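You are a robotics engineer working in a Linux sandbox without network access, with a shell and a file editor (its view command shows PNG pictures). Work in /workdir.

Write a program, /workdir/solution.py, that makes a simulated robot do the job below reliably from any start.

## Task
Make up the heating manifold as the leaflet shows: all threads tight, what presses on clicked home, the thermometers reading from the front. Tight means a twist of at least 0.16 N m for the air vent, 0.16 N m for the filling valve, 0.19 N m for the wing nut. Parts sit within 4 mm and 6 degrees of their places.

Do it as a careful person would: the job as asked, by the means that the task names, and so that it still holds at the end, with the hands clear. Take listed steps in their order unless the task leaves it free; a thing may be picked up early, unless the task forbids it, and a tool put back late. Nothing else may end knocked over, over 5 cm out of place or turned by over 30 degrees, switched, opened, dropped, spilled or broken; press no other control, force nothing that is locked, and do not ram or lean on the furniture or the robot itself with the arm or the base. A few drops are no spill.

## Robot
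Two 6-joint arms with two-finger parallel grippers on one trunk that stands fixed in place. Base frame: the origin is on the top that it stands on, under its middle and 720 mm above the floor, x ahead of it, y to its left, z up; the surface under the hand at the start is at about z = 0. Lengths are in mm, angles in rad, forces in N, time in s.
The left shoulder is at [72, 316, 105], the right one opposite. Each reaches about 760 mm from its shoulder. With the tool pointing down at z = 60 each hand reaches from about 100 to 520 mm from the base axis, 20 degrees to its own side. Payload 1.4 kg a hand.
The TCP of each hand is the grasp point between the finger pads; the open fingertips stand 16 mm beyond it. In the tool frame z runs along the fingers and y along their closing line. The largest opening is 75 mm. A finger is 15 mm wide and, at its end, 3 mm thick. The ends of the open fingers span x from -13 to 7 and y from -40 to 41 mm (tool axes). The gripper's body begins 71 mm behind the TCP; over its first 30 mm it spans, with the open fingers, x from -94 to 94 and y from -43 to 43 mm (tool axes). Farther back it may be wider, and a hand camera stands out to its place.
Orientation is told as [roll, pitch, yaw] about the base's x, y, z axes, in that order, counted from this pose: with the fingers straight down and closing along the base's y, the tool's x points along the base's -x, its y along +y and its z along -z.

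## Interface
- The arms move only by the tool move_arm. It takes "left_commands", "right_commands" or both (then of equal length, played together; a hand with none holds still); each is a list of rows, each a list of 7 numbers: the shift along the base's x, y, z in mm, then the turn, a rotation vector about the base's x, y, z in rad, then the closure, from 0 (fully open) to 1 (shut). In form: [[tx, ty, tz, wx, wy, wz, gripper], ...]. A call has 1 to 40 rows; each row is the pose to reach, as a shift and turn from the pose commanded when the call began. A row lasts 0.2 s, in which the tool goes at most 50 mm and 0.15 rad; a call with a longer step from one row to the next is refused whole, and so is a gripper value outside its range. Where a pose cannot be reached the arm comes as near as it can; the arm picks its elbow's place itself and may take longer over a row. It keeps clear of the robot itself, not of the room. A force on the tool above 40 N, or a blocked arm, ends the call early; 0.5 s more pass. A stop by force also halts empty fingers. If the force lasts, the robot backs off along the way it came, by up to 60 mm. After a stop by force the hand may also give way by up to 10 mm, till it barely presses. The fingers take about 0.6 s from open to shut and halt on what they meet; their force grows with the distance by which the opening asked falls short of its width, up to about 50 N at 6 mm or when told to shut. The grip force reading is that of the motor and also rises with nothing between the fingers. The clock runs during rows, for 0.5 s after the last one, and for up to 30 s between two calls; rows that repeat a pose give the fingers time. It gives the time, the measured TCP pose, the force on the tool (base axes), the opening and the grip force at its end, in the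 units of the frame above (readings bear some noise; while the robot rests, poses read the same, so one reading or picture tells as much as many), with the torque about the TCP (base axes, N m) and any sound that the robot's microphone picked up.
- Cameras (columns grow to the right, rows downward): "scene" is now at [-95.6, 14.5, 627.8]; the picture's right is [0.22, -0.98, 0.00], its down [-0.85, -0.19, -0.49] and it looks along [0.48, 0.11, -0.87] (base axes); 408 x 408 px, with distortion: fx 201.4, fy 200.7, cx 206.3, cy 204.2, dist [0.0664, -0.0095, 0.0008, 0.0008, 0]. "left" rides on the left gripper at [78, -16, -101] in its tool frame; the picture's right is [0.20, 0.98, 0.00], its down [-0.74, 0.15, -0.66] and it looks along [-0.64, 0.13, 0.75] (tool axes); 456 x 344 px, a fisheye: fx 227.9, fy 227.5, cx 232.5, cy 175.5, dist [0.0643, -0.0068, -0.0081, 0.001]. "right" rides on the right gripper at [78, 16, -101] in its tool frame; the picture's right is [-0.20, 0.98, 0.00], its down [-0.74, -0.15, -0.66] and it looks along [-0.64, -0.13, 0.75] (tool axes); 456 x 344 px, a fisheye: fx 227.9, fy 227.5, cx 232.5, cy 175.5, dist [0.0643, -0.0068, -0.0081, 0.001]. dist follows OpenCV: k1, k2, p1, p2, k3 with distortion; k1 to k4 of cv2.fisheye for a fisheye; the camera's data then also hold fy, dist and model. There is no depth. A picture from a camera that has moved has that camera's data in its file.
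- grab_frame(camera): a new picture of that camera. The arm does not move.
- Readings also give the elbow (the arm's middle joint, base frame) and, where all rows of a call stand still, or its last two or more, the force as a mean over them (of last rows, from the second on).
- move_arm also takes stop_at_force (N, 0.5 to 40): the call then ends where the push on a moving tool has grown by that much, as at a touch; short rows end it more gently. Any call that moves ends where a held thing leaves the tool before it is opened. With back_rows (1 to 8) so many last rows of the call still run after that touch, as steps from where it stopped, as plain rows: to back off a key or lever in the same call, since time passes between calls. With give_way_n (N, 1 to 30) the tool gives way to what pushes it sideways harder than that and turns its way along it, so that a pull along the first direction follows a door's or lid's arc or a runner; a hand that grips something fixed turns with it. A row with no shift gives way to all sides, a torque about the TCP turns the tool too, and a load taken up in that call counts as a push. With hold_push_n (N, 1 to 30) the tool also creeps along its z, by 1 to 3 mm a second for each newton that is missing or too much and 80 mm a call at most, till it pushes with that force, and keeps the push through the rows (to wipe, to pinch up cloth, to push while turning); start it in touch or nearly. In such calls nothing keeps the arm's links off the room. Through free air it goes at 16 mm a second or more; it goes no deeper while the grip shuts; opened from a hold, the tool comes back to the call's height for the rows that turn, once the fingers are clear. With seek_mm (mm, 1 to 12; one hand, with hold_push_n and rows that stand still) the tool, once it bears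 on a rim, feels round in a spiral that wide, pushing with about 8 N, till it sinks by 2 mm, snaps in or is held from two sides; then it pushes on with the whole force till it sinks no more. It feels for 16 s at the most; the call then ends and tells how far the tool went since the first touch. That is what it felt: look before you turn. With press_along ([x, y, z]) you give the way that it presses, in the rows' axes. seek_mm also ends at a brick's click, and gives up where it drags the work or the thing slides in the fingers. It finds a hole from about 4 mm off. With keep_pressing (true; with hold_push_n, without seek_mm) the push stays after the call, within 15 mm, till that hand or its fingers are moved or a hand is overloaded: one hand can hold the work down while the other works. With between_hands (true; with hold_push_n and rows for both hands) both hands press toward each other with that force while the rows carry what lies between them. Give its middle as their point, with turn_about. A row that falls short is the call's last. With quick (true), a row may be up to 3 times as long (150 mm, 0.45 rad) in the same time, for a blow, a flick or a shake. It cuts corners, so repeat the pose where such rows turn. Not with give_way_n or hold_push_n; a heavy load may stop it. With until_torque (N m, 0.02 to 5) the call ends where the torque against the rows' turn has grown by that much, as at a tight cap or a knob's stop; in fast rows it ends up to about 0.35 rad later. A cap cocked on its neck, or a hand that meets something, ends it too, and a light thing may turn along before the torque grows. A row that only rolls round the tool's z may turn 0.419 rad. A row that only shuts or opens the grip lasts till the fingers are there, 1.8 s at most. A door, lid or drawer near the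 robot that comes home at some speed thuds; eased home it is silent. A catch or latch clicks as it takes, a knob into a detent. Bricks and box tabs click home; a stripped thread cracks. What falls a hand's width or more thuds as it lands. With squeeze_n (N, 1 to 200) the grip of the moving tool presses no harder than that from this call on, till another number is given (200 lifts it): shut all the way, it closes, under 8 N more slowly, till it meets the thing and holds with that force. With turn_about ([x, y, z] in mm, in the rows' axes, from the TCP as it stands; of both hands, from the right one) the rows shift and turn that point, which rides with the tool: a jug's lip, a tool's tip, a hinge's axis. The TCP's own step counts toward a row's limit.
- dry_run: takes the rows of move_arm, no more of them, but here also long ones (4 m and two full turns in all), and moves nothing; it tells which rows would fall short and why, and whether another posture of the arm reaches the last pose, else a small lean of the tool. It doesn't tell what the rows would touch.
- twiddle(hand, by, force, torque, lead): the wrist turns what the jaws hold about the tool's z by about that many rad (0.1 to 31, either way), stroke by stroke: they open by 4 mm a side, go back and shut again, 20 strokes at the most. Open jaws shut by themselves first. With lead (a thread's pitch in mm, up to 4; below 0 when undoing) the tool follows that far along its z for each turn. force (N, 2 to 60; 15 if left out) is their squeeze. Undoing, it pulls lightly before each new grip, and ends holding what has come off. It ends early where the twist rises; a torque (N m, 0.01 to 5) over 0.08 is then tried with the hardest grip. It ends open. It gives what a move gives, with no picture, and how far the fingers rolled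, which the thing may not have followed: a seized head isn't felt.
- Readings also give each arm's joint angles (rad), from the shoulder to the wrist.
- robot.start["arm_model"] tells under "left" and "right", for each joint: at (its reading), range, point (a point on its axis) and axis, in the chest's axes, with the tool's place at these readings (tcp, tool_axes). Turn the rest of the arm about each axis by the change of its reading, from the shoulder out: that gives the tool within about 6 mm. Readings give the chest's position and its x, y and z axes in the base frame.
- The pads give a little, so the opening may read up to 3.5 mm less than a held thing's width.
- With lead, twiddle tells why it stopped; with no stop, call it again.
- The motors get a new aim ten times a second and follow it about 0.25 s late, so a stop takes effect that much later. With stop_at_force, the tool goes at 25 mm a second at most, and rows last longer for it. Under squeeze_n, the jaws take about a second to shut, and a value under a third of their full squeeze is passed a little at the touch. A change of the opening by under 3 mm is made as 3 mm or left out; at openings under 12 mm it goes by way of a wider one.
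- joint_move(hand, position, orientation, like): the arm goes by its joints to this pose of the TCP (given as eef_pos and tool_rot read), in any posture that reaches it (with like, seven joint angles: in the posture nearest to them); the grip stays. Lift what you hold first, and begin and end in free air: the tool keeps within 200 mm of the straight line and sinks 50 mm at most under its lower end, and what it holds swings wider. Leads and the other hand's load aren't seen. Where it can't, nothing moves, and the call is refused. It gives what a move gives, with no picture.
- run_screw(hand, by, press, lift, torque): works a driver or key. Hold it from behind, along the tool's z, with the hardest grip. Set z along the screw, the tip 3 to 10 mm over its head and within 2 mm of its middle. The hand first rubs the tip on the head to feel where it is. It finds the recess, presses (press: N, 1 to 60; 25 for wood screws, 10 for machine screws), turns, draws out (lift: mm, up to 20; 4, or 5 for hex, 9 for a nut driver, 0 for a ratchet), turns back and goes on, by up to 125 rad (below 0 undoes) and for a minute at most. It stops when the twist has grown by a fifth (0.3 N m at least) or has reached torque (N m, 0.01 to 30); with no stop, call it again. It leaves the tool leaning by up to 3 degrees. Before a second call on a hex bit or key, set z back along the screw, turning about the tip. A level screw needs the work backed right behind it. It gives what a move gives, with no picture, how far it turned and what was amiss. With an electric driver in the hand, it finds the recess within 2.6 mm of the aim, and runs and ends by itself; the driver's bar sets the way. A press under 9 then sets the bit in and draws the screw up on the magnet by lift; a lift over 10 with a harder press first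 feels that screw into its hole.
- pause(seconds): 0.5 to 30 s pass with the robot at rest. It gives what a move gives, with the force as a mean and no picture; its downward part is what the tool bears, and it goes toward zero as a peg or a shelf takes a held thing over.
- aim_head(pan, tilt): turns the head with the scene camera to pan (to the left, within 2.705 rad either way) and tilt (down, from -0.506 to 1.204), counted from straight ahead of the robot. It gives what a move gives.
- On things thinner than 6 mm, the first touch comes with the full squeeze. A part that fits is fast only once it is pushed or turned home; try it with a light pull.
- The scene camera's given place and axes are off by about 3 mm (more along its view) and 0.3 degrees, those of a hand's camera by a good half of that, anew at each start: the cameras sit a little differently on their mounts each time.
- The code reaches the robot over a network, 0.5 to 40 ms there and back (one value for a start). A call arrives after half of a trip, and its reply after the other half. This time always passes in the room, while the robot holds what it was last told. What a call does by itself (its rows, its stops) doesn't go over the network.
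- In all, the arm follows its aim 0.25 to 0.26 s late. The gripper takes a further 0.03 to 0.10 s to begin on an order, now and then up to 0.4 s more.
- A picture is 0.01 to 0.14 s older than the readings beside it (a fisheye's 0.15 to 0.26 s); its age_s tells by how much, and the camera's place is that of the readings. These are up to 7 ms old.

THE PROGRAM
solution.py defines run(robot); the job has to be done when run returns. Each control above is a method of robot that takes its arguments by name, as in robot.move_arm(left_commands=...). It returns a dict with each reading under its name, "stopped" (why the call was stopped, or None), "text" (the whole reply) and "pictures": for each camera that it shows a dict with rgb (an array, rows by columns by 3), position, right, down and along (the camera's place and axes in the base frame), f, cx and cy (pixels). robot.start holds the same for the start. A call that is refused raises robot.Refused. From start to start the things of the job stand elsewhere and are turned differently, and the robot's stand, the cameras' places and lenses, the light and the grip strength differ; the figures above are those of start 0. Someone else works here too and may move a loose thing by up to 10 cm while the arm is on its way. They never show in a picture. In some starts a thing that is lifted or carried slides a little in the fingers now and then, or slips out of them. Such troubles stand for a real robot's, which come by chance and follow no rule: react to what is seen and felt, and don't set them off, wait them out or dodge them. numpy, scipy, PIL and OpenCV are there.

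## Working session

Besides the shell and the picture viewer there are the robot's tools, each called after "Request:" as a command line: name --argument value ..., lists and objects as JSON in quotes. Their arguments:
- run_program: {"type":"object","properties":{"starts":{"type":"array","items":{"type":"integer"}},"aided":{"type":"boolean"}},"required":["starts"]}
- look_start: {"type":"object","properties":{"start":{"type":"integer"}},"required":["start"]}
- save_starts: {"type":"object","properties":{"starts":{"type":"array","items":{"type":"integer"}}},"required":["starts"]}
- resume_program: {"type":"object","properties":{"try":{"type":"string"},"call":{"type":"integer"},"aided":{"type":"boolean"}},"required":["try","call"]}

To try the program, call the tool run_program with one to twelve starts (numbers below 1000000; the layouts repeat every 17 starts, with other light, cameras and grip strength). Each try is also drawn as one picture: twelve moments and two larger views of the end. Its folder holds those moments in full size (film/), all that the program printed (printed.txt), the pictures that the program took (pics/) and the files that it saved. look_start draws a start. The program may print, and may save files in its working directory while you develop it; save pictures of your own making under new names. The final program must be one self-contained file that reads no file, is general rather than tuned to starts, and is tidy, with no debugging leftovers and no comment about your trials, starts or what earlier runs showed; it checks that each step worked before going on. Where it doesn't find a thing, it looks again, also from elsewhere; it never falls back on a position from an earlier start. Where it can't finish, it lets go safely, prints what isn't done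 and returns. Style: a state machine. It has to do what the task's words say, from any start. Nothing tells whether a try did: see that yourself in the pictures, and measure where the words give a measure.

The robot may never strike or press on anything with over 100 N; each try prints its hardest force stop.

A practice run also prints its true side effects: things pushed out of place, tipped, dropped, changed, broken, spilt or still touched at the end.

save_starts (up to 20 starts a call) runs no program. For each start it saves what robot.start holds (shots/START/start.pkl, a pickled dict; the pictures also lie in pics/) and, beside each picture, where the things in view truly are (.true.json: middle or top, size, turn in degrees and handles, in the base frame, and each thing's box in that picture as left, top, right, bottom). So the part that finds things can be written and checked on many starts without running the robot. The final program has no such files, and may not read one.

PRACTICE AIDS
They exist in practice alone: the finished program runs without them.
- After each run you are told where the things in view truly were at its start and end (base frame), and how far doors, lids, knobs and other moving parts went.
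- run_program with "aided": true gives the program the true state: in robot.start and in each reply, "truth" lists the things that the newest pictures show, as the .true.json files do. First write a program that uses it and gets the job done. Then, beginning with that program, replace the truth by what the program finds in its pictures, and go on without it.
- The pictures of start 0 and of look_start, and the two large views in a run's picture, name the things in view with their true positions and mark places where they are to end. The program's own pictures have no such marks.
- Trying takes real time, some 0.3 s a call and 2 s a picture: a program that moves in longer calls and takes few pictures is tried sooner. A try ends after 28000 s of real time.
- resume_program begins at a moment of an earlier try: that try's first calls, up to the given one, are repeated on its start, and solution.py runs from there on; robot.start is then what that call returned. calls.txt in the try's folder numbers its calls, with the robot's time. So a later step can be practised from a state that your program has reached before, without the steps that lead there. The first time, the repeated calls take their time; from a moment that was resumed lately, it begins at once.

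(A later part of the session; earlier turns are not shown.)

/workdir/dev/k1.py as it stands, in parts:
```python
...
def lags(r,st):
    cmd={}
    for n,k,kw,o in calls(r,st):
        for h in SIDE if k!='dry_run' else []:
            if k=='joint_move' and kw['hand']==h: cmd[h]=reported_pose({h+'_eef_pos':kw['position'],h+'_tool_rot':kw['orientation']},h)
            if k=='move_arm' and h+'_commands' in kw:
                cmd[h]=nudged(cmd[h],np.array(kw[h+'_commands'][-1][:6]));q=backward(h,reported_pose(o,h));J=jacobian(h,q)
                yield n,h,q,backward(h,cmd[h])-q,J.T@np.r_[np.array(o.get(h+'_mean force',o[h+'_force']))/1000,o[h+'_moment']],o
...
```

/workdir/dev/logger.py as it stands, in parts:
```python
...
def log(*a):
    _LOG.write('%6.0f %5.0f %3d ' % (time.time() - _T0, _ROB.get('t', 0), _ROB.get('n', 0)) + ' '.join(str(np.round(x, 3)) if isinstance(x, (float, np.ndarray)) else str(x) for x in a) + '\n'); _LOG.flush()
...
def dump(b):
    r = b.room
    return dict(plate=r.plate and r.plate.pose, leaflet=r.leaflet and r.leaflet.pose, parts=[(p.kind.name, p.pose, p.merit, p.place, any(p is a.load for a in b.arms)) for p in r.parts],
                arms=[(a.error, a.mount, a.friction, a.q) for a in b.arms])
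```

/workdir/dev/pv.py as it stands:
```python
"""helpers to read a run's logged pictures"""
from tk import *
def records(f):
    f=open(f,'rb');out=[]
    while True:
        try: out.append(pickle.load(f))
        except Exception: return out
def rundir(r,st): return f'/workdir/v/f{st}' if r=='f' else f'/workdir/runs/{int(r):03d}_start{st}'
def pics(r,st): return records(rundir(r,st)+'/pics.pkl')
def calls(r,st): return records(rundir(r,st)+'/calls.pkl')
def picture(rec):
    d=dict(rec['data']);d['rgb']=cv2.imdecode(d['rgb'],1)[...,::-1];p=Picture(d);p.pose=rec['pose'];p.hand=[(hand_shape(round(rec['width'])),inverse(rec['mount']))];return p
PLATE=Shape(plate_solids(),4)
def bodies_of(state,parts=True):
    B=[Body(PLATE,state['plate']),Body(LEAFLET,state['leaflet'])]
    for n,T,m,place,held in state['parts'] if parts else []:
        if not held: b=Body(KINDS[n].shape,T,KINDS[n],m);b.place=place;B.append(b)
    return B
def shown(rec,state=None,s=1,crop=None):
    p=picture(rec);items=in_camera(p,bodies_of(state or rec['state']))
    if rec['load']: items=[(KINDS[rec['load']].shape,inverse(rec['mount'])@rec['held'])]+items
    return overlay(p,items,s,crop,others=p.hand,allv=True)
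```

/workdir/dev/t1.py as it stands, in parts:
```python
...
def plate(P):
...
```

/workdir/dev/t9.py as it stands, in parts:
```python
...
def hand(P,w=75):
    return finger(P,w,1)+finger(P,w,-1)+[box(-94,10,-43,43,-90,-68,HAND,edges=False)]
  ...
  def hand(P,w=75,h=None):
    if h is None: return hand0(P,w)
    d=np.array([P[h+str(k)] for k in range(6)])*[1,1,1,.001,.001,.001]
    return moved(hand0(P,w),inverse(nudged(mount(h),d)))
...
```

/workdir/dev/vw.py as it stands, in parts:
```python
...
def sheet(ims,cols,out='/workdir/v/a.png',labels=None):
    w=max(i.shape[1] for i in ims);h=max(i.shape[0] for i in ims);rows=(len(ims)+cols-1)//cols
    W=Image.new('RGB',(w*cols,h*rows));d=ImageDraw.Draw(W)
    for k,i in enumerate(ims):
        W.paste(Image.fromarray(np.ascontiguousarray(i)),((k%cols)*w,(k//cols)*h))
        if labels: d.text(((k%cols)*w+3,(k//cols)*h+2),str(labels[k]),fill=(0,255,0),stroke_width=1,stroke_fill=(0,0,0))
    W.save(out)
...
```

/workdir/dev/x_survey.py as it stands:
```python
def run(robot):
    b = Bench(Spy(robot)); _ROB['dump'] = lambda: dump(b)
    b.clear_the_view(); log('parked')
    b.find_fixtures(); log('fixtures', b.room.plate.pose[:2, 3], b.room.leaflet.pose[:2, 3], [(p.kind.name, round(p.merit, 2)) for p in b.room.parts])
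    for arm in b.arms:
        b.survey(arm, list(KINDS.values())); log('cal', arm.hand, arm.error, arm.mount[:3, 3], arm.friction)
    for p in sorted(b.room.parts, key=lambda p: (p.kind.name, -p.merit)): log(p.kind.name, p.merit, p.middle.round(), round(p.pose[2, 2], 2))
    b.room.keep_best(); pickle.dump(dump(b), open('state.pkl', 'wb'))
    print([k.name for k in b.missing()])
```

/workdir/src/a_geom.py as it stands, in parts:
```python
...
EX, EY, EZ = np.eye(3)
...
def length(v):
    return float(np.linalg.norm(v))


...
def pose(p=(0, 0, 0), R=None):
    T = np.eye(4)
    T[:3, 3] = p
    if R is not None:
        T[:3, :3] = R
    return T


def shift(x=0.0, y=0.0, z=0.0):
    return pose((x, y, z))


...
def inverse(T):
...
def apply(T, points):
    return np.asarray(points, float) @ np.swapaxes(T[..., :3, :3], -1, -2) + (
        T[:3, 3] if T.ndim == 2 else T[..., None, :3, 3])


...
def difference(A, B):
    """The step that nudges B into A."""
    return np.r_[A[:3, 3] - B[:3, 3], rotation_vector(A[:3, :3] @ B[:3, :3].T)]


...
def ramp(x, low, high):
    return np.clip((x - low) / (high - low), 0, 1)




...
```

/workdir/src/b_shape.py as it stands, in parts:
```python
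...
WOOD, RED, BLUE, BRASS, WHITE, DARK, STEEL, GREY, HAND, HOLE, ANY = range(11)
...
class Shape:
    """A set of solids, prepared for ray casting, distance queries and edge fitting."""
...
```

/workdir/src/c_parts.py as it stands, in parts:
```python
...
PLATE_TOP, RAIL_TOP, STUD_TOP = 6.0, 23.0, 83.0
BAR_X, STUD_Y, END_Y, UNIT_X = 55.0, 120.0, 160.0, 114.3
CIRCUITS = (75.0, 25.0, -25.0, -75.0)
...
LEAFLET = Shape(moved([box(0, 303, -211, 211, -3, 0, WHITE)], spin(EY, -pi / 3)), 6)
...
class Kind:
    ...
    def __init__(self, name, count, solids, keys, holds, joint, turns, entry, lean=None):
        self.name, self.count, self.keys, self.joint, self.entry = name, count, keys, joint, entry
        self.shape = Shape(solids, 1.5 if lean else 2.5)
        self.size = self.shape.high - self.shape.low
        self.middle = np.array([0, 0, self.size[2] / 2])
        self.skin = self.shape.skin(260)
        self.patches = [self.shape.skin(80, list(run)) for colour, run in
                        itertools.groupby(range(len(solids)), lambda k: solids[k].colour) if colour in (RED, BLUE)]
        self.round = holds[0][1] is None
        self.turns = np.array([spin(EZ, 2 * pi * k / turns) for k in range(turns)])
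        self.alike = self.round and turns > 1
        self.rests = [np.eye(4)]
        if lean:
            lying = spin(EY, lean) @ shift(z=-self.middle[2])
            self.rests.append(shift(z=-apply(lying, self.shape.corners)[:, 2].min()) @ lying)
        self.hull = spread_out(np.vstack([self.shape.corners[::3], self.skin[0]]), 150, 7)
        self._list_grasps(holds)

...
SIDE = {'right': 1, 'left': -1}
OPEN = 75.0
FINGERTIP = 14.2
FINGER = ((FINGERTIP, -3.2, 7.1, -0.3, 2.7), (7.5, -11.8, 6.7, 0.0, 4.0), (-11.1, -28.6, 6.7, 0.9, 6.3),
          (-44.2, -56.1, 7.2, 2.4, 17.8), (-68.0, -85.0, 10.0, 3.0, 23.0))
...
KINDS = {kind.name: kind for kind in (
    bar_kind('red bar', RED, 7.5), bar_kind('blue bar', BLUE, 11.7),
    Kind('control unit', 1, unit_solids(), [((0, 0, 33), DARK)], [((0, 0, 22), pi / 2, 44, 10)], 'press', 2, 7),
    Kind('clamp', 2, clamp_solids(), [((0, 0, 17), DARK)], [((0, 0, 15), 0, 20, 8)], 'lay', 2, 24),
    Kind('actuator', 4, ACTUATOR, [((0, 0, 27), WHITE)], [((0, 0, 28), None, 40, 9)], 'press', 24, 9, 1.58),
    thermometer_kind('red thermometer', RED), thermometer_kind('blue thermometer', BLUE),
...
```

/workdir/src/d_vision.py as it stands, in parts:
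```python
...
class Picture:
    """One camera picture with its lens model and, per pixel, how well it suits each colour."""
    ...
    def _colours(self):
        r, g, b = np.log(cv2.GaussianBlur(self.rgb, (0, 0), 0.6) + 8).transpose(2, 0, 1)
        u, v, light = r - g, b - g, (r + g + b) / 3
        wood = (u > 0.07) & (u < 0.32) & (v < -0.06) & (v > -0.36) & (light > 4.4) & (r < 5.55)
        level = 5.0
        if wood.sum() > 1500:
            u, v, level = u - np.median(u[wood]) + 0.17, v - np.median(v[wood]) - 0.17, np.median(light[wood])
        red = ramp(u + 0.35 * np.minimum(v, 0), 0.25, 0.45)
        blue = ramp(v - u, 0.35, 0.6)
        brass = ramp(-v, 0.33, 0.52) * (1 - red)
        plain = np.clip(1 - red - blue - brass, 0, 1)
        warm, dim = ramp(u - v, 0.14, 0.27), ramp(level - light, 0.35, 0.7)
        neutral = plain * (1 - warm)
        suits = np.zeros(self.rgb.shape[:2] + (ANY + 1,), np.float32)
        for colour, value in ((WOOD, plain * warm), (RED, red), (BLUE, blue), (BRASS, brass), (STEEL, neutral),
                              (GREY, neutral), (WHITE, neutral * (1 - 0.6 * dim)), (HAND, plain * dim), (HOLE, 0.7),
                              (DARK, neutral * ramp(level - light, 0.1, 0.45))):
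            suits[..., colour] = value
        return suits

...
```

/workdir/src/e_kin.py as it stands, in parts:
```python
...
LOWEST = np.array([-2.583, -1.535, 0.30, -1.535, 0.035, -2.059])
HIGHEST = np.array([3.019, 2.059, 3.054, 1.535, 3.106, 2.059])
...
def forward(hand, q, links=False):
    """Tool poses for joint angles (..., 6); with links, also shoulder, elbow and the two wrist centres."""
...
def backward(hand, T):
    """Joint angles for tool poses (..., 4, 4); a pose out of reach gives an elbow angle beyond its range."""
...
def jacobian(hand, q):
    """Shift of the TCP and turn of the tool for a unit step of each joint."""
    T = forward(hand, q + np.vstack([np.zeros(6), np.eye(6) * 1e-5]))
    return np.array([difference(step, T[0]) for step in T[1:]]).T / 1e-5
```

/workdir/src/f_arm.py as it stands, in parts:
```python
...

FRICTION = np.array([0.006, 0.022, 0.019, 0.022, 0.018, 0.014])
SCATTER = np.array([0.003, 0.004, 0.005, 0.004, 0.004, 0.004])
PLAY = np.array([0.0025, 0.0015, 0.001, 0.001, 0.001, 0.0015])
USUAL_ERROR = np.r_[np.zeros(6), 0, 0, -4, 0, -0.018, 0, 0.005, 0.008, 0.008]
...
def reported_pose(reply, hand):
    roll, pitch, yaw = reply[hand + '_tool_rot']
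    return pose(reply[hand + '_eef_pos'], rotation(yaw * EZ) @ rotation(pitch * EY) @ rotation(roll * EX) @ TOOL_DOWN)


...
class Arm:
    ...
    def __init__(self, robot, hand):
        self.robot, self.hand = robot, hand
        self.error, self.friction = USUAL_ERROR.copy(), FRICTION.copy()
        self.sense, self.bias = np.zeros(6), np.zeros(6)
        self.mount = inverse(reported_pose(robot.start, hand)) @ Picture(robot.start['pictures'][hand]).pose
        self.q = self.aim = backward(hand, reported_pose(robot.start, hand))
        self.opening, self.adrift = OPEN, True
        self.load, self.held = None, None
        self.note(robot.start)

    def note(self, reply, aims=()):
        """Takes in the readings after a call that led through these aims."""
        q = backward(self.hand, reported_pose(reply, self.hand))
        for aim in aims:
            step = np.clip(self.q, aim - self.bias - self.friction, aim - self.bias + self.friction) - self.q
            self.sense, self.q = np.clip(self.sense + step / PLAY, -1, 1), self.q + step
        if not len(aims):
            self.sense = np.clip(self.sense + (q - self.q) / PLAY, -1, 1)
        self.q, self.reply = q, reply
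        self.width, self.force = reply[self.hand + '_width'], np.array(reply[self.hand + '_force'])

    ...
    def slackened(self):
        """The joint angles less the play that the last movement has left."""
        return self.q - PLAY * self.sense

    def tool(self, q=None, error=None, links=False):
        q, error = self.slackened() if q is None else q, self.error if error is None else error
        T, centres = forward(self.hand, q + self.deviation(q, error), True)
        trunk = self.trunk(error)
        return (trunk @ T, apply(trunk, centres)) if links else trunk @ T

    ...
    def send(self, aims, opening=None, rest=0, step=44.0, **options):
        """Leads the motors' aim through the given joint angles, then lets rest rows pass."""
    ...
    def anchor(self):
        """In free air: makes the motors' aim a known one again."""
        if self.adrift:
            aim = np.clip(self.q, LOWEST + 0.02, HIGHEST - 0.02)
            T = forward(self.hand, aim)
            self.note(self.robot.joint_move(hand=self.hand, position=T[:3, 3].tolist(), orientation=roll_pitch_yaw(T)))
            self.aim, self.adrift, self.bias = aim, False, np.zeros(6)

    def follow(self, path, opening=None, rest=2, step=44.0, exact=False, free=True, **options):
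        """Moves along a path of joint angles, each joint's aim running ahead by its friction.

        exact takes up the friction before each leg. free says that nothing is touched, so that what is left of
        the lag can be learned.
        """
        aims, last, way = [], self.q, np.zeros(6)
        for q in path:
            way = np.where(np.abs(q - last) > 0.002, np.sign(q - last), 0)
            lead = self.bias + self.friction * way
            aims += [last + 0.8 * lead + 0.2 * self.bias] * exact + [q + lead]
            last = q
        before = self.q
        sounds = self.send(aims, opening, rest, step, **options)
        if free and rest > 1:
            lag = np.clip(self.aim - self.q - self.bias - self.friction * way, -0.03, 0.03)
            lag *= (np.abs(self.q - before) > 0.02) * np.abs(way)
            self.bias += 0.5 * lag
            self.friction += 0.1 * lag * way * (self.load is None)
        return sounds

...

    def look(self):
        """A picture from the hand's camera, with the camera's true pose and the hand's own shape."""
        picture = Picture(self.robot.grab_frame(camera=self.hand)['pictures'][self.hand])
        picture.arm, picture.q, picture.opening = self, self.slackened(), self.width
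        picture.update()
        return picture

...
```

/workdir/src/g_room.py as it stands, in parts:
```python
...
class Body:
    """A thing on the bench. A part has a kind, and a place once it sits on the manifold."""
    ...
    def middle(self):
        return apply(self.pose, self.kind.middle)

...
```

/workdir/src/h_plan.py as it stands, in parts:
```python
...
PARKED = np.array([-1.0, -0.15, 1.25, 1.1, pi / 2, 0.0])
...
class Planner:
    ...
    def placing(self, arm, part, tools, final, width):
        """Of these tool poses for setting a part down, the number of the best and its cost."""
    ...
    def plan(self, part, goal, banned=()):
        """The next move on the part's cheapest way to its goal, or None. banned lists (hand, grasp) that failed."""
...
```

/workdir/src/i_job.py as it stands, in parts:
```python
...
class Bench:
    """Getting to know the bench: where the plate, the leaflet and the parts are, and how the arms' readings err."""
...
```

View /workdir/v/a.png

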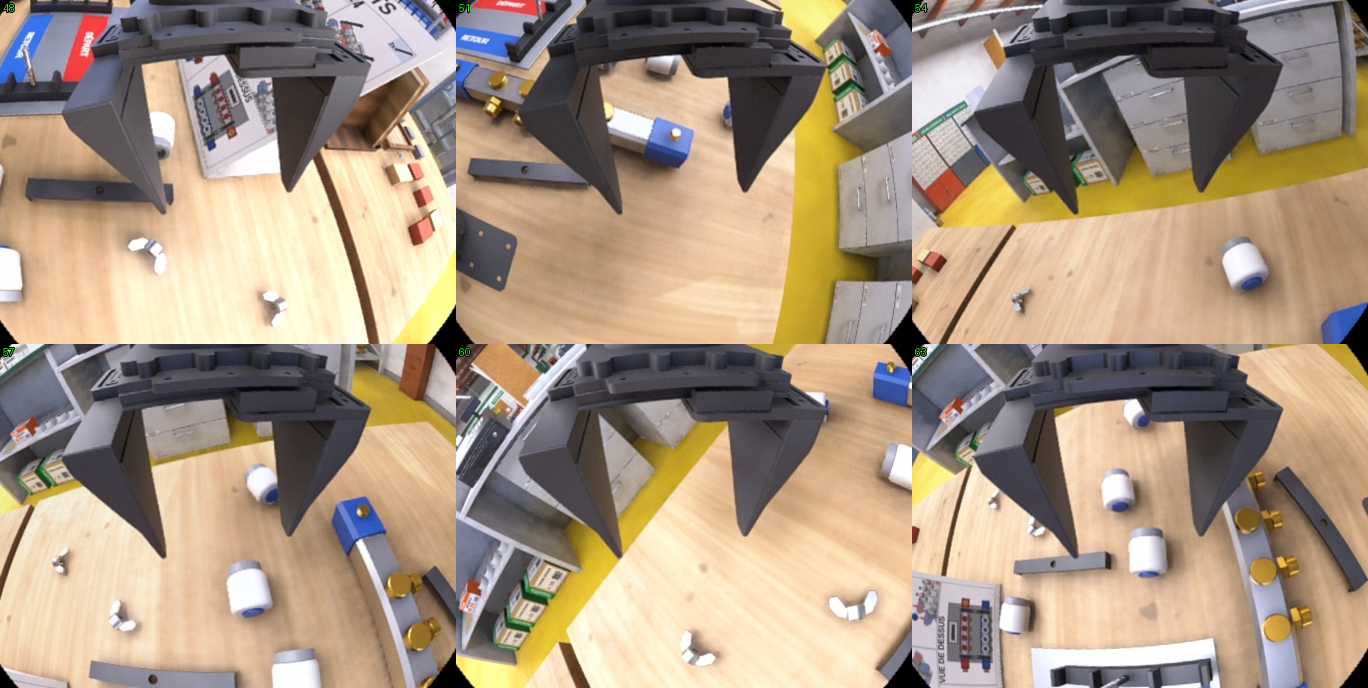

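```bash
cd /workdir && cat > dev/cls.py <<'E'
from pv import *
def classes(p):
    S=p.suits;im=S[...,WOOD,None]*(150,110,60)+S[...,RED,None]*(255,0,0)+S[...,BLUE,None]*(0,0,255)+S[...,BRASS,None]*(255,220,0)+S[...,STEEL,None]*(255,255,255)-S[...,DARK,None]*(255,130,255)
    return np.clip(im,0,255).astype(np.uint8)[::-1,::-1]
if __name__=='__main__':
    ims=[]
    for a in sys.argv[1:]:
        r,st,n=a.split(':');p=picture([x for x in pics(r,int(st)) if x['n']==int(n)][0]);ims.append(np.vstack([p.rgb.astype(np.uint8)[::-1,::-1],classes(p)]))
    sheet(ims,3)
E
python3 dev/cls.py 11:10:48 11:10:60 10:11:57
```

```text
(no output)
```

View /workdir/v/a.png

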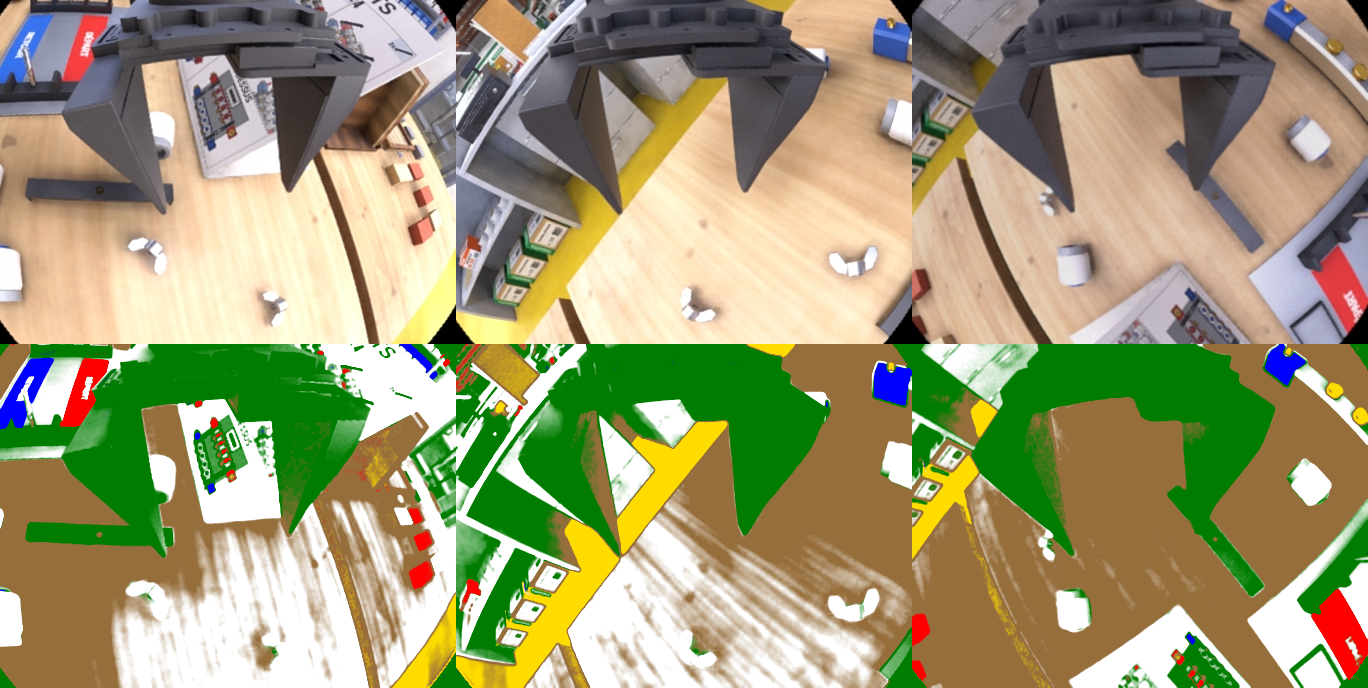

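```bash
cd /workdir && python3 - <<'E'
import sys;sys.path.insert(0,'/workdir/dev')
from pv import *
P={x['n']:x for x in pics(11,10)}
for n,pts in ((60,[(180,250),(200,300),(260,320),(330,130),(400,200),(383,262),(415,255),(245,315),(100,120)]),(48,[(220,250),(300,240),(320,300),(60,250),(10,270),(140,243),(274,298)])):
    im=picture(P[n]).rgb[::-1,::-1];print([im[y-1:y+2,x-1:x+2].mean((0,1)).round().astype(int).tolist() for x,y in pts])
import glob
for st in range(17):
    s=pickle.load(open(f'/workdir/shots/{st}/start.pkl','rb'));o=[]
    for h in SIDE:
        im=s['pictures'][h]['rgb'].astype(float);r,g,b=np.log(im+8).transpose(2,0,1);u,v,l=r-g,b-g,(r+g+b)/3
        w=(u>.07)&(u<.32)&(v<-.06)&(v>-.36)&(l>4.4)&(r<5.55);m=np.zeros(u.shape,bool);m[270:330,150:320]=1
        o+=[np.median(u[w]),np.median(v[w]),np.median(u[m]),np.median(v[m]),(im[...,0]>250).mean()]
    print(st,np.round(o,2))
E
```

```text
[[254, 235, 205], [255, 242, 207], [232, 198, 171], [74, 68, 73], [234, 189, 148], [255, 255, 254], [245, 249, 254], [254, 255, 255], [73, 68, 74]]
[[255, 235, 196], [254, 246, 209], [254, 242, 202], [234, 191, 153], [254, 254, 254], [254, 255, 255], [251, 250, 248]]
0 [ 0.18 -0.24  0.06  0.01  0.28  0.15 -0.2  -0.01  0.08  0.03]
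1 [ 0.2  -0.21  0.04  0.06  0.25  0.1  -0.16 -0.07  0.12  0.01]
2 [ 0.16 -0.13  0.04  0.1   0.    0.12 -0.13  0.02  0.09  0.  ]
3 [ 0.19 -0.19  0.12  0.    0.08  0.14 -0.19  0.06  0.02  0.02]
4 [ 0.17 -0.18  0.02  0.08  0.01  0.15 -0.16  0.    0.12  0.01]
5 [ 0.13 -0.19  0.02  0.    0.    0.15 -0.17  0.    0.08  0.21]
6 [ 0.15 -0.18  0.    0.08  0.    0.19 -0.2   0.04  0.08  0.  ]
7 [ 0.14 -0.14  0.    0.12  0.    0.12 -0.14 -0.02  0.13  0.01]
8 [ 0.14 -0.15  0.02  0.08  0.    0.16 -0.16  0.03  0.09  0.  ]
9 [ 0.18 -0.17  0.12 -0.02  0.    0.17 -0.16  0.09  0.03  0.04]
10 [ 0.18 -0.19  0.08  0.02  0.    0.18 -0.2   0.07  0.03  0.  ]
11 [ 0.19 -0.15  0.06  0.09  0.    0.15 -0.12  0.05  0.08  0.03]
12 [ 0.16 -0.18  0.04  0.05  0.    0.16 -0.18  0.04  0.06  0.  ]
13 [ 0.19 -0.19  0.04  0.08  0.01  0.11 -0.14 -0.02  0.12  0.  ]
14 [ 0.18 -0.2   0.08  0.    0.    0.17 -0.18  0.04  0.04  0.  ]
15 [ 0.14 -0.12  0.    0.13  0.    0.14 -0.17  0.02  0.08  0.  ]
16 [ 0.18 -0.22  0.06  0.03  0.01  0.14 -0.19  0.03  0.05  0.  ]
```

```bash
cd /workdir && python3 - <<'E'
f='src/d_vision.py';s=open(f).read()
s=s.replace("""        level = 5.0
        if wood.sum() > 1500:
            u, v, level = u - np.median(u[wood]) + 0.17, v - np.median(v[wood]) - 0.17, np.median(light[wood])
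""","""        usual = np.median(np.c_[u[wood], v[wood], light[wood]], 0) if wood.sum() > 1500 else (0.17, -0.17, 5.0)
        clipped, yellow = ramp(r, 5.53, 5.56), ramp(v / usual[1], 0.2, 0.5)
        u, v, level = u - usual[0] + 0.17, v - usual[1] - 0.17, usual[2]
""").replace("warm, dim = ramp(u - v, 0.14, 0.27), ramp(level - light, 0.35, 0.7)","warm, dim = np.maximum(ramp(u - v, 0.14, 0.27), clipped * yellow), ramp(level - light, 0.35, 0.7)")
open(f,'w').write(s)

f='src/f_arm.py';s=open(f).read()
s=s.replace("""FRICTION = np.array([0.006, 0.022, 0.019, 0.022, 0.018, 0.014])
SCATTER = np.array([0.003, 0.004, 0.005, 0.004, 0.004, 0.004])
""","""STIFFNESS = np.array([80e3, 80e3, 80e3, 10e3, 10e3, 10e3])
FRICTION = np.array([0.004, 0.023, 0.019, 0.021, 0.019, 0.015])
SCATTER = np.array([0.0013, 0.008, 0.008, 0.003, 0.0022, 0.0025])
""")
s=s.replace("""        self.error, self.friction = USUAL_ERROR.copy(), FRICTION.copy()
        self.sense, self.bias = np.zeros(6), np.zeros(6)
        self.mount = inverse(reported_pose(robot.start, hand)) @ Picture(robot.start['pictures'][hand]).pose
""","""        self.error, self.sense, self.lags = USUAL_ERROR.copy(), np.zeros(6), np.array([-FRICTION, FRICTION])
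        self.mount = self.told_mount = inverse(reported_pose(robot.start, hand)) @ Picture(robot.start['pictures'][hand]).pose
""")
s=s.replace("""        for aim in aims:
            step = np.clip(self.q, aim - self.bias - self.friction, aim - self.bias + self.friction) - self.q
""","""        bearing = self.bearing(q)
        for aim in aims:
            step = np.clip(self.q, aim - bearing - self.lags[1], aim - bearing - self.lags[0]) - self.q
""")
s=s.replace("self.aim, self.adrift, self.bias = aim, False, np.zeros(6)","self.aim, self.adrift = aim, False")
s=s.replace("aim = np.clip(self.q, LOWEST + 0.02, HIGHEST - 0.02)","aim = np.clip(self.q + self.bearing(self.q), LOWEST + 0.02, HIGHEST - 0.02)")
i=s.index("    def follow(self");j=s.index("    def look(self):")
s=s[:i]+'''    def lead(self, q, force, point, torque=(0, 0, 0)):
        """How far the aim must run ahead of q for the tool to exert a force at this point of its own, and a torque."""
        lever = forward(self.hand, q)[:3, :3] @ point
        return jacobian(self.hand, q).T @ np.r_[force, np.cross(lever, force) + torque] / STIFFNESS

    def bearing(self, q):
        """The lead that carries the load."""
        if self.load is None:
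            return np.zeros(6)
        return self.lead(q, self.load.kind.weight * EZ, apply(self.held, self.load.kind.middle))

    def aim_for(self, q, way):
        """The aim that brings the joints to q when they move this way (-1, 0 or 1 each)."""
        return q + self.bearing(q) + self.lags.mean(0) + way * (self.lags[1] - self.lags[0]) / 2

    def learn(self, goal, way, rate):
        """After a move through free air: takes what it fell short by into the joints' lags."""
        short = np.clip(goal - self.q, -0.015, 0.015)
        self.lags += rate * short * np.array([way < 0, way > 0])
        self.lags += 0.03 * (np.array([-FRICTION, FRICTION]) - self.lags)

    def follow(self, path, opening=None, rest=3, step=44.0, exact=False, free=True, **options):
        """Moves along a path of joint angles, each joint's aim running ahead by its lag.

        exact takes up the lag before each leg. free says that nothing is touched, so that the lags can be learned.
        """
        aims, last, way = [], self.q, np.zeros(6)
        for q in path:
            way = np.where(np.abs(q - last) > 0.002, np.sign(q - last), 0)
            aims += [self.aim_for(last, 0.8 * way)] * exact + [self.aim_for(q, way)]
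            way, last = way * (np.abs(q - last) > 0.015), q
        sounds = self.send(aims, opening, rest, step, **options)
        if free and rest > 1:
            self.learn(last, way, 0.4)
        return sounds

    def jog(self, steps, free=True):
        """A small move of some joints, while the others stay at rest in the middle of their friction."""
        start, way = self.q, np.sign(steps)
        count = int(np.abs(steps).max() / 0.012) + 2
        aims = [self.aim_for(start + t * steps, way * min(1.0, 0.75 + t)) for t in np.linspace(0, 1, count)]
        sounds = self.send(aims, rest=3)
        if free:
            self.learn(start + steps, way, 0.5)
        return sounds

    def correction(self, goal, point, slack):
        """Joint steps that bring the tool to goal, and the miss that remains if only the shoulder moves.

        point is the tool's point that matters most, slack what may be missed there (3 shifts, 3 turns). The shoulder
        is always free, as it makes the last way down; other joints move only where that is worth their scatter.
        """
        lowered, offset = self.slackened(), shift(*point)
        for _ in range(2):
            lowered[1] += (goal @ offset - self.tool(lowered) @ offset)[2, 3] / jacobian(self.hand, lowered)[2, 1]
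        T = self.tool(lowered)
        J = jacobian(self.hand, lowered)
        J[:3] += np.cross(J[3:].T, T[:3, :3] @ point).T
        miss = difference(goal @ offset, T @ offset)
        A, b, best = J / slack[:, None], miss / slack, (np.inf, None)
        for mask in itertools.product((0, 1), (1,), (0, 1), (0, 1), (0, 1), (0, 1)):
            steps = np.linalg.lstsq(A * mask, b, rcond=None)[0] * mask
            noise = (np.delete(A, 2, 0) * SCATTER * mask)[:, [0, 2, 3, 4, 5]]
            cost = length(b - A @ steps) ** 2 + (noise ** 2).sum() + 0.15 * sum(mask)
            best = min(best, (cost, steps), key=lambda pair: pair[0])
        return best[1] + np.eye(6)[1] * (lowered - self.slackened())[1], miss

    def steer(self, goal, point, slack, tries=6):
        """Trims the posture until lowering the shoulder alone leads to goal. Gives the miss that remains."""
        for _ in range(tries):
            steps, miss = self.correction(goal, point, slack)
            steps[1] = 0
            if not steps.any() or length(miss / slack) < 1:
                return miss
            self.jog(steps + PLAY * (np.sign(steps) - self.sense) * (steps != 0))
        return self.correction(goal, point, slack)[1]

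    def lower(self, height, point, free=True, within=1.2):
        """Lowers a point of the tool to this height with the shoulder alone; gives how far above it stays."""
        for attempt in range(4):
            above = apply(self.tool(), point)[2] - height
            if above < within or attempt == (3 if free else 2):
                break
            self.jog(np.eye(6)[1] * above / -jacobian(self.hand, self.q)[2, 1], free)
        return above

    def grip(self, opening, **options):
        return self.send([self.aim_for(self.q, 0)], opening, rest=3, **options)

'''+s[j:]
s=s.replace("""        picture.arm, picture.q, picture.opening""","""        self.q = backward(self.hand, picture.pose @ inverse(self.told_mount))
        picture.arm, picture.q, picture.opening""")
open(f,'w').write(s)

f='src/c_parts.py';s=open(f).read()
s=s.replace("FINGERTIP = 14.2\nFINGER = ((FINGERTIP,","FINGERTIP = 15.0\nFINGER = ((14.2,")
s=s.replace("        self.shape = Shape(solids, 1.5 if lean else 2.5)\n","        self.shape, self.weight = Shape(solids, 1.5 if lean else 2.5), 5.0 if 'bar' in name else 0.5\n")
open(f,'w').write(s)
f='dev/logger.py';s=open(f).read();s=s.replace("a.friction","a.lags");open(f,'w').write(s)
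f='dev/x_survey.py';s=open(f).read();s=s.replace(", arm.friction","");open(f,'w').write(s)
E
cat > dev/p1.py <<'E'
"""offline planner test on surveyed layouts"""
from pv import *
def goals(plate):
    G=[('control unit',shift(UNIT_X,0,PLATE_TOP)),('red bar',shift(BAR_X,0,20)),('blue bar',shift(-BAR_X,0,20))]
    G+=[('clamp',shift(0,y,46)) for y in (120,-120)]+[('wing nut',shift(0,y,63)) for y in (120,-120)]
    G+=[('flow meter',shift(BAR_X,y,59)) for y in CIRCUITS]+[('actuator',shift(-BAR_X,y,59)) for y in CIRCUITS]
    G+=[('red thermometer',shift(BAR_X,160,62)),('blue thermometer',shift(-BAR_X,160,62)),('filling valve',shift(-BAR_X,-160,62)),('air vent',shift(BAR_X,-160,62))]
    return [(n,plate@T) for n,T in G]
def test(st,L):
    s0=pickle.load(open(f'/workdir/shots/{st%17}/start.pkl','rb'));b=Bench(type('R',(),dict(start=s0)));room=b.room
    room.plate=Body(b.plate,L['plate']);room.leaflet=Body(LEAFLET,L['leaflet']);room.parts=[Body(KINDS[p[0]].shape,p[1],KINDS[p[0]],1) for p in L['parts']]
    for a in b.arms: a.q=PARKED.copy()
    out=[]
    for n,goal in goals(L['plate']):
        C=[p for p in room.parts if p.kind.name==n and p.place is None]
        if not C: out.append(n+' none');continue
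        part=C[0];txt=n+' (%d,%d)'%tuple(part.middle[:2]);t=time.time()
        for k in range(5):
            m=b.planner.plan(part,goal)
            if m is None: txt+=' FAIL';break
            G=part.kind.grasps[m.number];i,c=b.planner.placing(m.arm,part,m.targets@G,m.final,part.kind.widths[m.number])
            if i is None: txt+=' NOPLACE';break
            txt+=' | %s %.1f t%d>%d'%(m.arm.hand[0],m.cost,np.degrees(np.arccos(-(part.pose@G)[2,2])),np.degrees(np.arccos(-(m.targets[i]@G)[2,2])))+'L'*int(part.kind.loose[m.number]);part.pose=m.targets[i]
            if m.final: break
            txt+=' (%d,%d)'%tuple(part.middle[:2])
        part.pose=goal;part.place=1;out.append(txt+' %.0fs'%(time.time()-t))
    return out
if __name__=='__main__':
    for a in sys.argv[1:]:
        r,st=a.split(':');print(a);print('\n'.join(test(int(st),pickle.load(open(rundir(r,int(st))+'/state.pkl','rb')))))
E
export OMP_NUM_THREADS=1 OPENBLAS_NUM_THREADS=1; (python3 dev/p1.py 10:0 > v/o1.txt 2>&1 &  python3 dev/p1.py 11:10 > v/o2.txt 2>&1; wait); cat v/o1.txt v/o2.txt
```

```text
10:0
control unit (575,386) | l 1.2 t22>22 0s
red bar (205,428) | l 3.0 t6>7 0s
blue bar (113,7) | l 1.4 t29>29 0s
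clamp (451,-218) | r 4.5 t0>0 (180,-75) | l 0.0 t0>0 0s
clamp (508,-199) | r 0.0 t7>7 0s
wing nut (283,-244) | r 11.8 t1>0 (255,-250) | r 9.7 t22>67 2s
wing nut (354,-182) | r 13.3 t15>14 (380,-225) | r 7.6 t37>52 2s
flow meter (300,247) | l 1.2 t22>22 1s
flow meter (371,442) | l 0.6 t14>14 0s
flow meter (390,247) | l 1.5 t15>14 0s
flow meter (450,284) | l 1.2 t22>22 0s
actuator (222,-172) | r 4.2 t45>45 0s
actuator (418,-412) | r 5.5 t45>45 (455,-425) | r 0.3 t15>15 1s
actuator (322,-416) | r 5.3 t45>45 0s
actuator (558,-414) | r 8.2 t14>14 (480,-425) | r 4.3 t45>45 1s
red thermometer (516,281) | l 0.4 t7>7 0s
blue thermometer (431,355) | l 0.4 t7>7 0s
filling valve (434,476) | l 5.7 t44>45 0s
air vent (632,516) | l 19.3 t37>37L (255,275) | r 5.8 t45>45 1s
11:10
control unit (416,276) | l 5.1 t0>0 (180,-25) | r 0.5 t7>7 0s
red bar (195,215) | r 2.9 t22>22 0s
blue bar (255,-375) | r 2.2 t14>14 0s
clamp (491,-410) | r 0.0 t7>7 0s
clamp (166,-385) | r 0.0 t0>0 0s
wing nut (676,-569) FAIL 1s
wing nut (757,203) FAIL 1s
flow meter (327,58) | r 0.5 t14>14 0s
flow meter (336,141) | r 0.5 t14>14 0s
flow meter (352,325) | l 4.8 t7>7 (255,175) | r 0.5 t14>14 2s
flow meter (384,156) | r 1.2 t22>22 0s
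actuator (362,-399) | r 8.1 t0>0 (355,-400) | r 8.1 t0>0 (355,-400) | r 8.1 t0>0 (355,-400) | r 8.1 t0>0 (355,-400) | r 8.1 t0>0 (355,-400) 7s
actuator (345,-630) | r 5.7 t45>45 (305,-550) | r 0.2 t7>7 1s
actuator (392,-489) | r 4.3 t45>45 0s
actuator (557,-345) | r 7.1 t33>59 1s
red thermometer (491,96) | l 0.4 t14>14 0s
blue thermometer (411,81) | l 0.4 t7>7 0s
filling valve (490,263) | l 9.6 t0>0 (480,275) | l 5.6 t45>45 (280,125) | r 0.0 t0>0 2s
air vent (562,97) | l 10.6 t29>29 (430,125) | l 9.8 t0>0 (430,125) | l 9.8 t0>0 (430,125) | l 9.8 t0>0 (430,125) | l 9.8 t0>0 (430,125) 8s
```

```bash
cd /workdir && ls -la . src dev && wc -l src/*.py dev/*.py && cat dev/mk.sh
```

```text
.:
total 124
drwxr-xr-x  9 agent agent  4096 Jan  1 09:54 .
drwxr-xr-x 22 root  root   4096 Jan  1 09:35 ..
drwxr-xr-x  2 agent agent  4096 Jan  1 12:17 dev
drwxr-xr-x  2 agent agent  4096 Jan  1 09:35 pics
drwxr-xr-x 21 agent agent  4096 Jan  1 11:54 runs
drwxr-xr-x 19 agent agent  4096 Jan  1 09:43 shots
-rw-r--r--  1 agent agent 83385 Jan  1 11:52 solution.py
drwxr-xr-x  2 agent agent  4096 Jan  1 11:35 src
drwxr-xr-x  3 agent agent  4096 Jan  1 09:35 start0
drwxr-xr-x  4 agent agent  4096 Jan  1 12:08 v

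dev:
total 196
drwxr-xr-x 2 agent agent 4096 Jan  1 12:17 .
drwxr-xr-x 9 agent agent 4096 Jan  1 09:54 ..
-rw-r--r-- 1 agent agent 4402 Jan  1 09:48 base.py
-rw-r--r-- 1 agent agent  843 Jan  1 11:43 c1.py
-rw-r--r-- 1 agent agent 3029 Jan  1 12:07 c2.py
-rw-r--r-- 1 agent agent 2483 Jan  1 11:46 c3.py
-rw-r--r-- 1 agent agent 2722 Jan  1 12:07 c4.py
-rw-r--r-- 1 agent agent 3538 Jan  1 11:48 c5.py
-rw-r--r-- 1 agent agent 2761 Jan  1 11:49 c6.py
-rw-r--r-- 1 agent agent  522 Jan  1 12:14 cls.py
-rw-r--r-- 1 agent agent 1640 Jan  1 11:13 crops.py
-rw-r--r-- 1 agent agent  604 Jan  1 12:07 ev.py
-rw-r--r-- 1 agent agent 1641 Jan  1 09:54 exhead.py
-rw-r--r-- 1 agent agent 2834 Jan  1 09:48 expl1.py
-rw-r--r-- 1 agent agent 1838 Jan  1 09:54 expl2.py
-rw-r--r-- 1 agent agent 3261 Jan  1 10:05 expl3.py
-rw-r--r-- 1 agent agent 1066 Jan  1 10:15 expl4.py
-rw-r--r-- 1 agent agent 7245 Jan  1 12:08 fake.py
-rw-r--r-- 1 agent agent  883 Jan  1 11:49 k1.py
-rw-r--r-- 1 agent agent 1753 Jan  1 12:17 logger.py
-rwxr-xr-x 1 agent agent   99 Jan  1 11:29 mk.sh
-rw-r--r-- 1 agent agent 6770 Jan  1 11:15 models.py
-rw-r--r-- 1 agent agent 2016 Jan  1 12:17 p1.py
-rw-r--r-- 1 agent agent 1158 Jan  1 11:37 pv.py
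-rw-r--r-- 1 agent agent 1715 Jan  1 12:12 replay.py
-rw-r--r-- 1 agent agent 1809 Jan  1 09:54 t1.py
-rw-r--r-- 1 agent agent  486 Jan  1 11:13 t10.py
-rw-r--r-- 1 agent agent  790 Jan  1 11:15 t11.py
-rw-r--r-- 1 agent agent 2107 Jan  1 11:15 t12.py
-rw-r--r-- 1 agent agent  513 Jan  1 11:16 t13.py
-rw-r--r-- 1 agent agent  684 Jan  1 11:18 t14.py
-rw-r--r-- 1 agent agent 1710 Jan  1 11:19 t15.py
-rw-r--r-- 1 agent agent  924 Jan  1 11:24 t16.py
-rw-r--r-- 1 agent agent 1733 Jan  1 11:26 t17.py
-rw-r--r-- 1 agent agent 1524 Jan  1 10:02 t2.py
-rw-r--r-- 1 agent agent 2215 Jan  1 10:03 t3.py
-rw-r--r-- 1 agent agent 1704 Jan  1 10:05 t4.py
-rw-r--r-- 1 agent agent  451 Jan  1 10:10 t5.py
-rw-r--r-- 1 agent agent  743 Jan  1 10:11 t6.py
-rw-r--r-- 1 agent agent  973 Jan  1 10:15 t7.py
-rw-r--r-- 1 agent agent  774 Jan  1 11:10 t8.py
-rw-r--r-- 1 agent agent 2903 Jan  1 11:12 t9.py
-rw-r--r-- 1 agent agent 3673 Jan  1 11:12 tk.py
-rw-r--r-- 1 agent agent  697 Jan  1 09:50 vw.py
-rw-r--r-- 1 agent agent 2359 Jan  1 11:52 x_joint.py
-rw-r--r-- 1 agent agent  634 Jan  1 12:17 x_survey.py

src:
total 108
drwxr-xr-x 2 agent agent  4096 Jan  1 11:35 .
drwxr-xr-x 9 agent agent  4096 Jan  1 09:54 ..
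-rw-r--r-- 1 agent agent  2914 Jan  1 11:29 a_geom.py
-rw-r--r-- 1 agent agent  7081 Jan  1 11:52 b_shape.py
-rw-r--r-- 1 agent agent 10465 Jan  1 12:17 c_parts.py
-rw-r--r-- 1 agent agent 10070 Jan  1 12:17 d_vision.py
-rw-r--r-- 1 agent agent  3001 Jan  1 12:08 e_kin.py
-rw-r--r-- 1 agent agent 15147 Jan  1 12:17 f_arm.py
-rw-r--r-- 1 agent agent 13338 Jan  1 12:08 g_room.py
-rw-r--r-- 1 agent agent 12834 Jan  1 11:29 h_plan.py
-rw-r--r-- 1 agent agent  9143 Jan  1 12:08 i_job.py
   108 src/a_geom.py
   136 src/b_shape.py
   194 src/c_parts.py
   188 src/d_vision.py
    61 src/e_kin.py
   296 src/f_arm.py
   242 src/g_room.py
   240 src/h_plan.py
   186 src/i_job.py
    90 dev/base.py
    11 dev/c1.py
    42 dev/c2.py
    30 dev/c3.py
    36 dev/c4.py
    44 dev/c5.py
    33 dev/c6.py
     9 dev/cls.py
    34 dev/crops.py
    12 dev/ev.py
    29 dev/exhead.py
    53 dev/expl1.py
    32 dev/expl2.py
    44 dev/expl3.py
    18 dev/expl4.py
   107 dev/fake.py
    14 dev/k1.py
    27 dev/logger.py
    90 dev/models.py
    30 dev/p1.py
    22 dev/pv.py
    22 dev/replay.py
    32 dev/t1.py
    11 dev/t10.py
    12 dev/t11.py
    34 dev/t12.py
     8 dev/t13.py
    10 dev/t14.py
    31 dev/t15.py
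    15 dev/t16.py
    20 dev/t17.py
    28 dev/t2.py
    43 dev/t3.py
    25 dev/t4.py
     8 dev/t5.py
    13 dev/t6.py
    16 dev/t7.py
    15 dev/t8.py
    52 dev/t9.py
    59 dev/tk.py
    12 dev/vw.py
    29 dev/x_joint.py
     9 dev/x_survey.py
  2962 total
#!/bin/bash
# usage: mk.sh [extra dev files appended]
cd /workdir; cat src/*.py "$@" > solution.py
```

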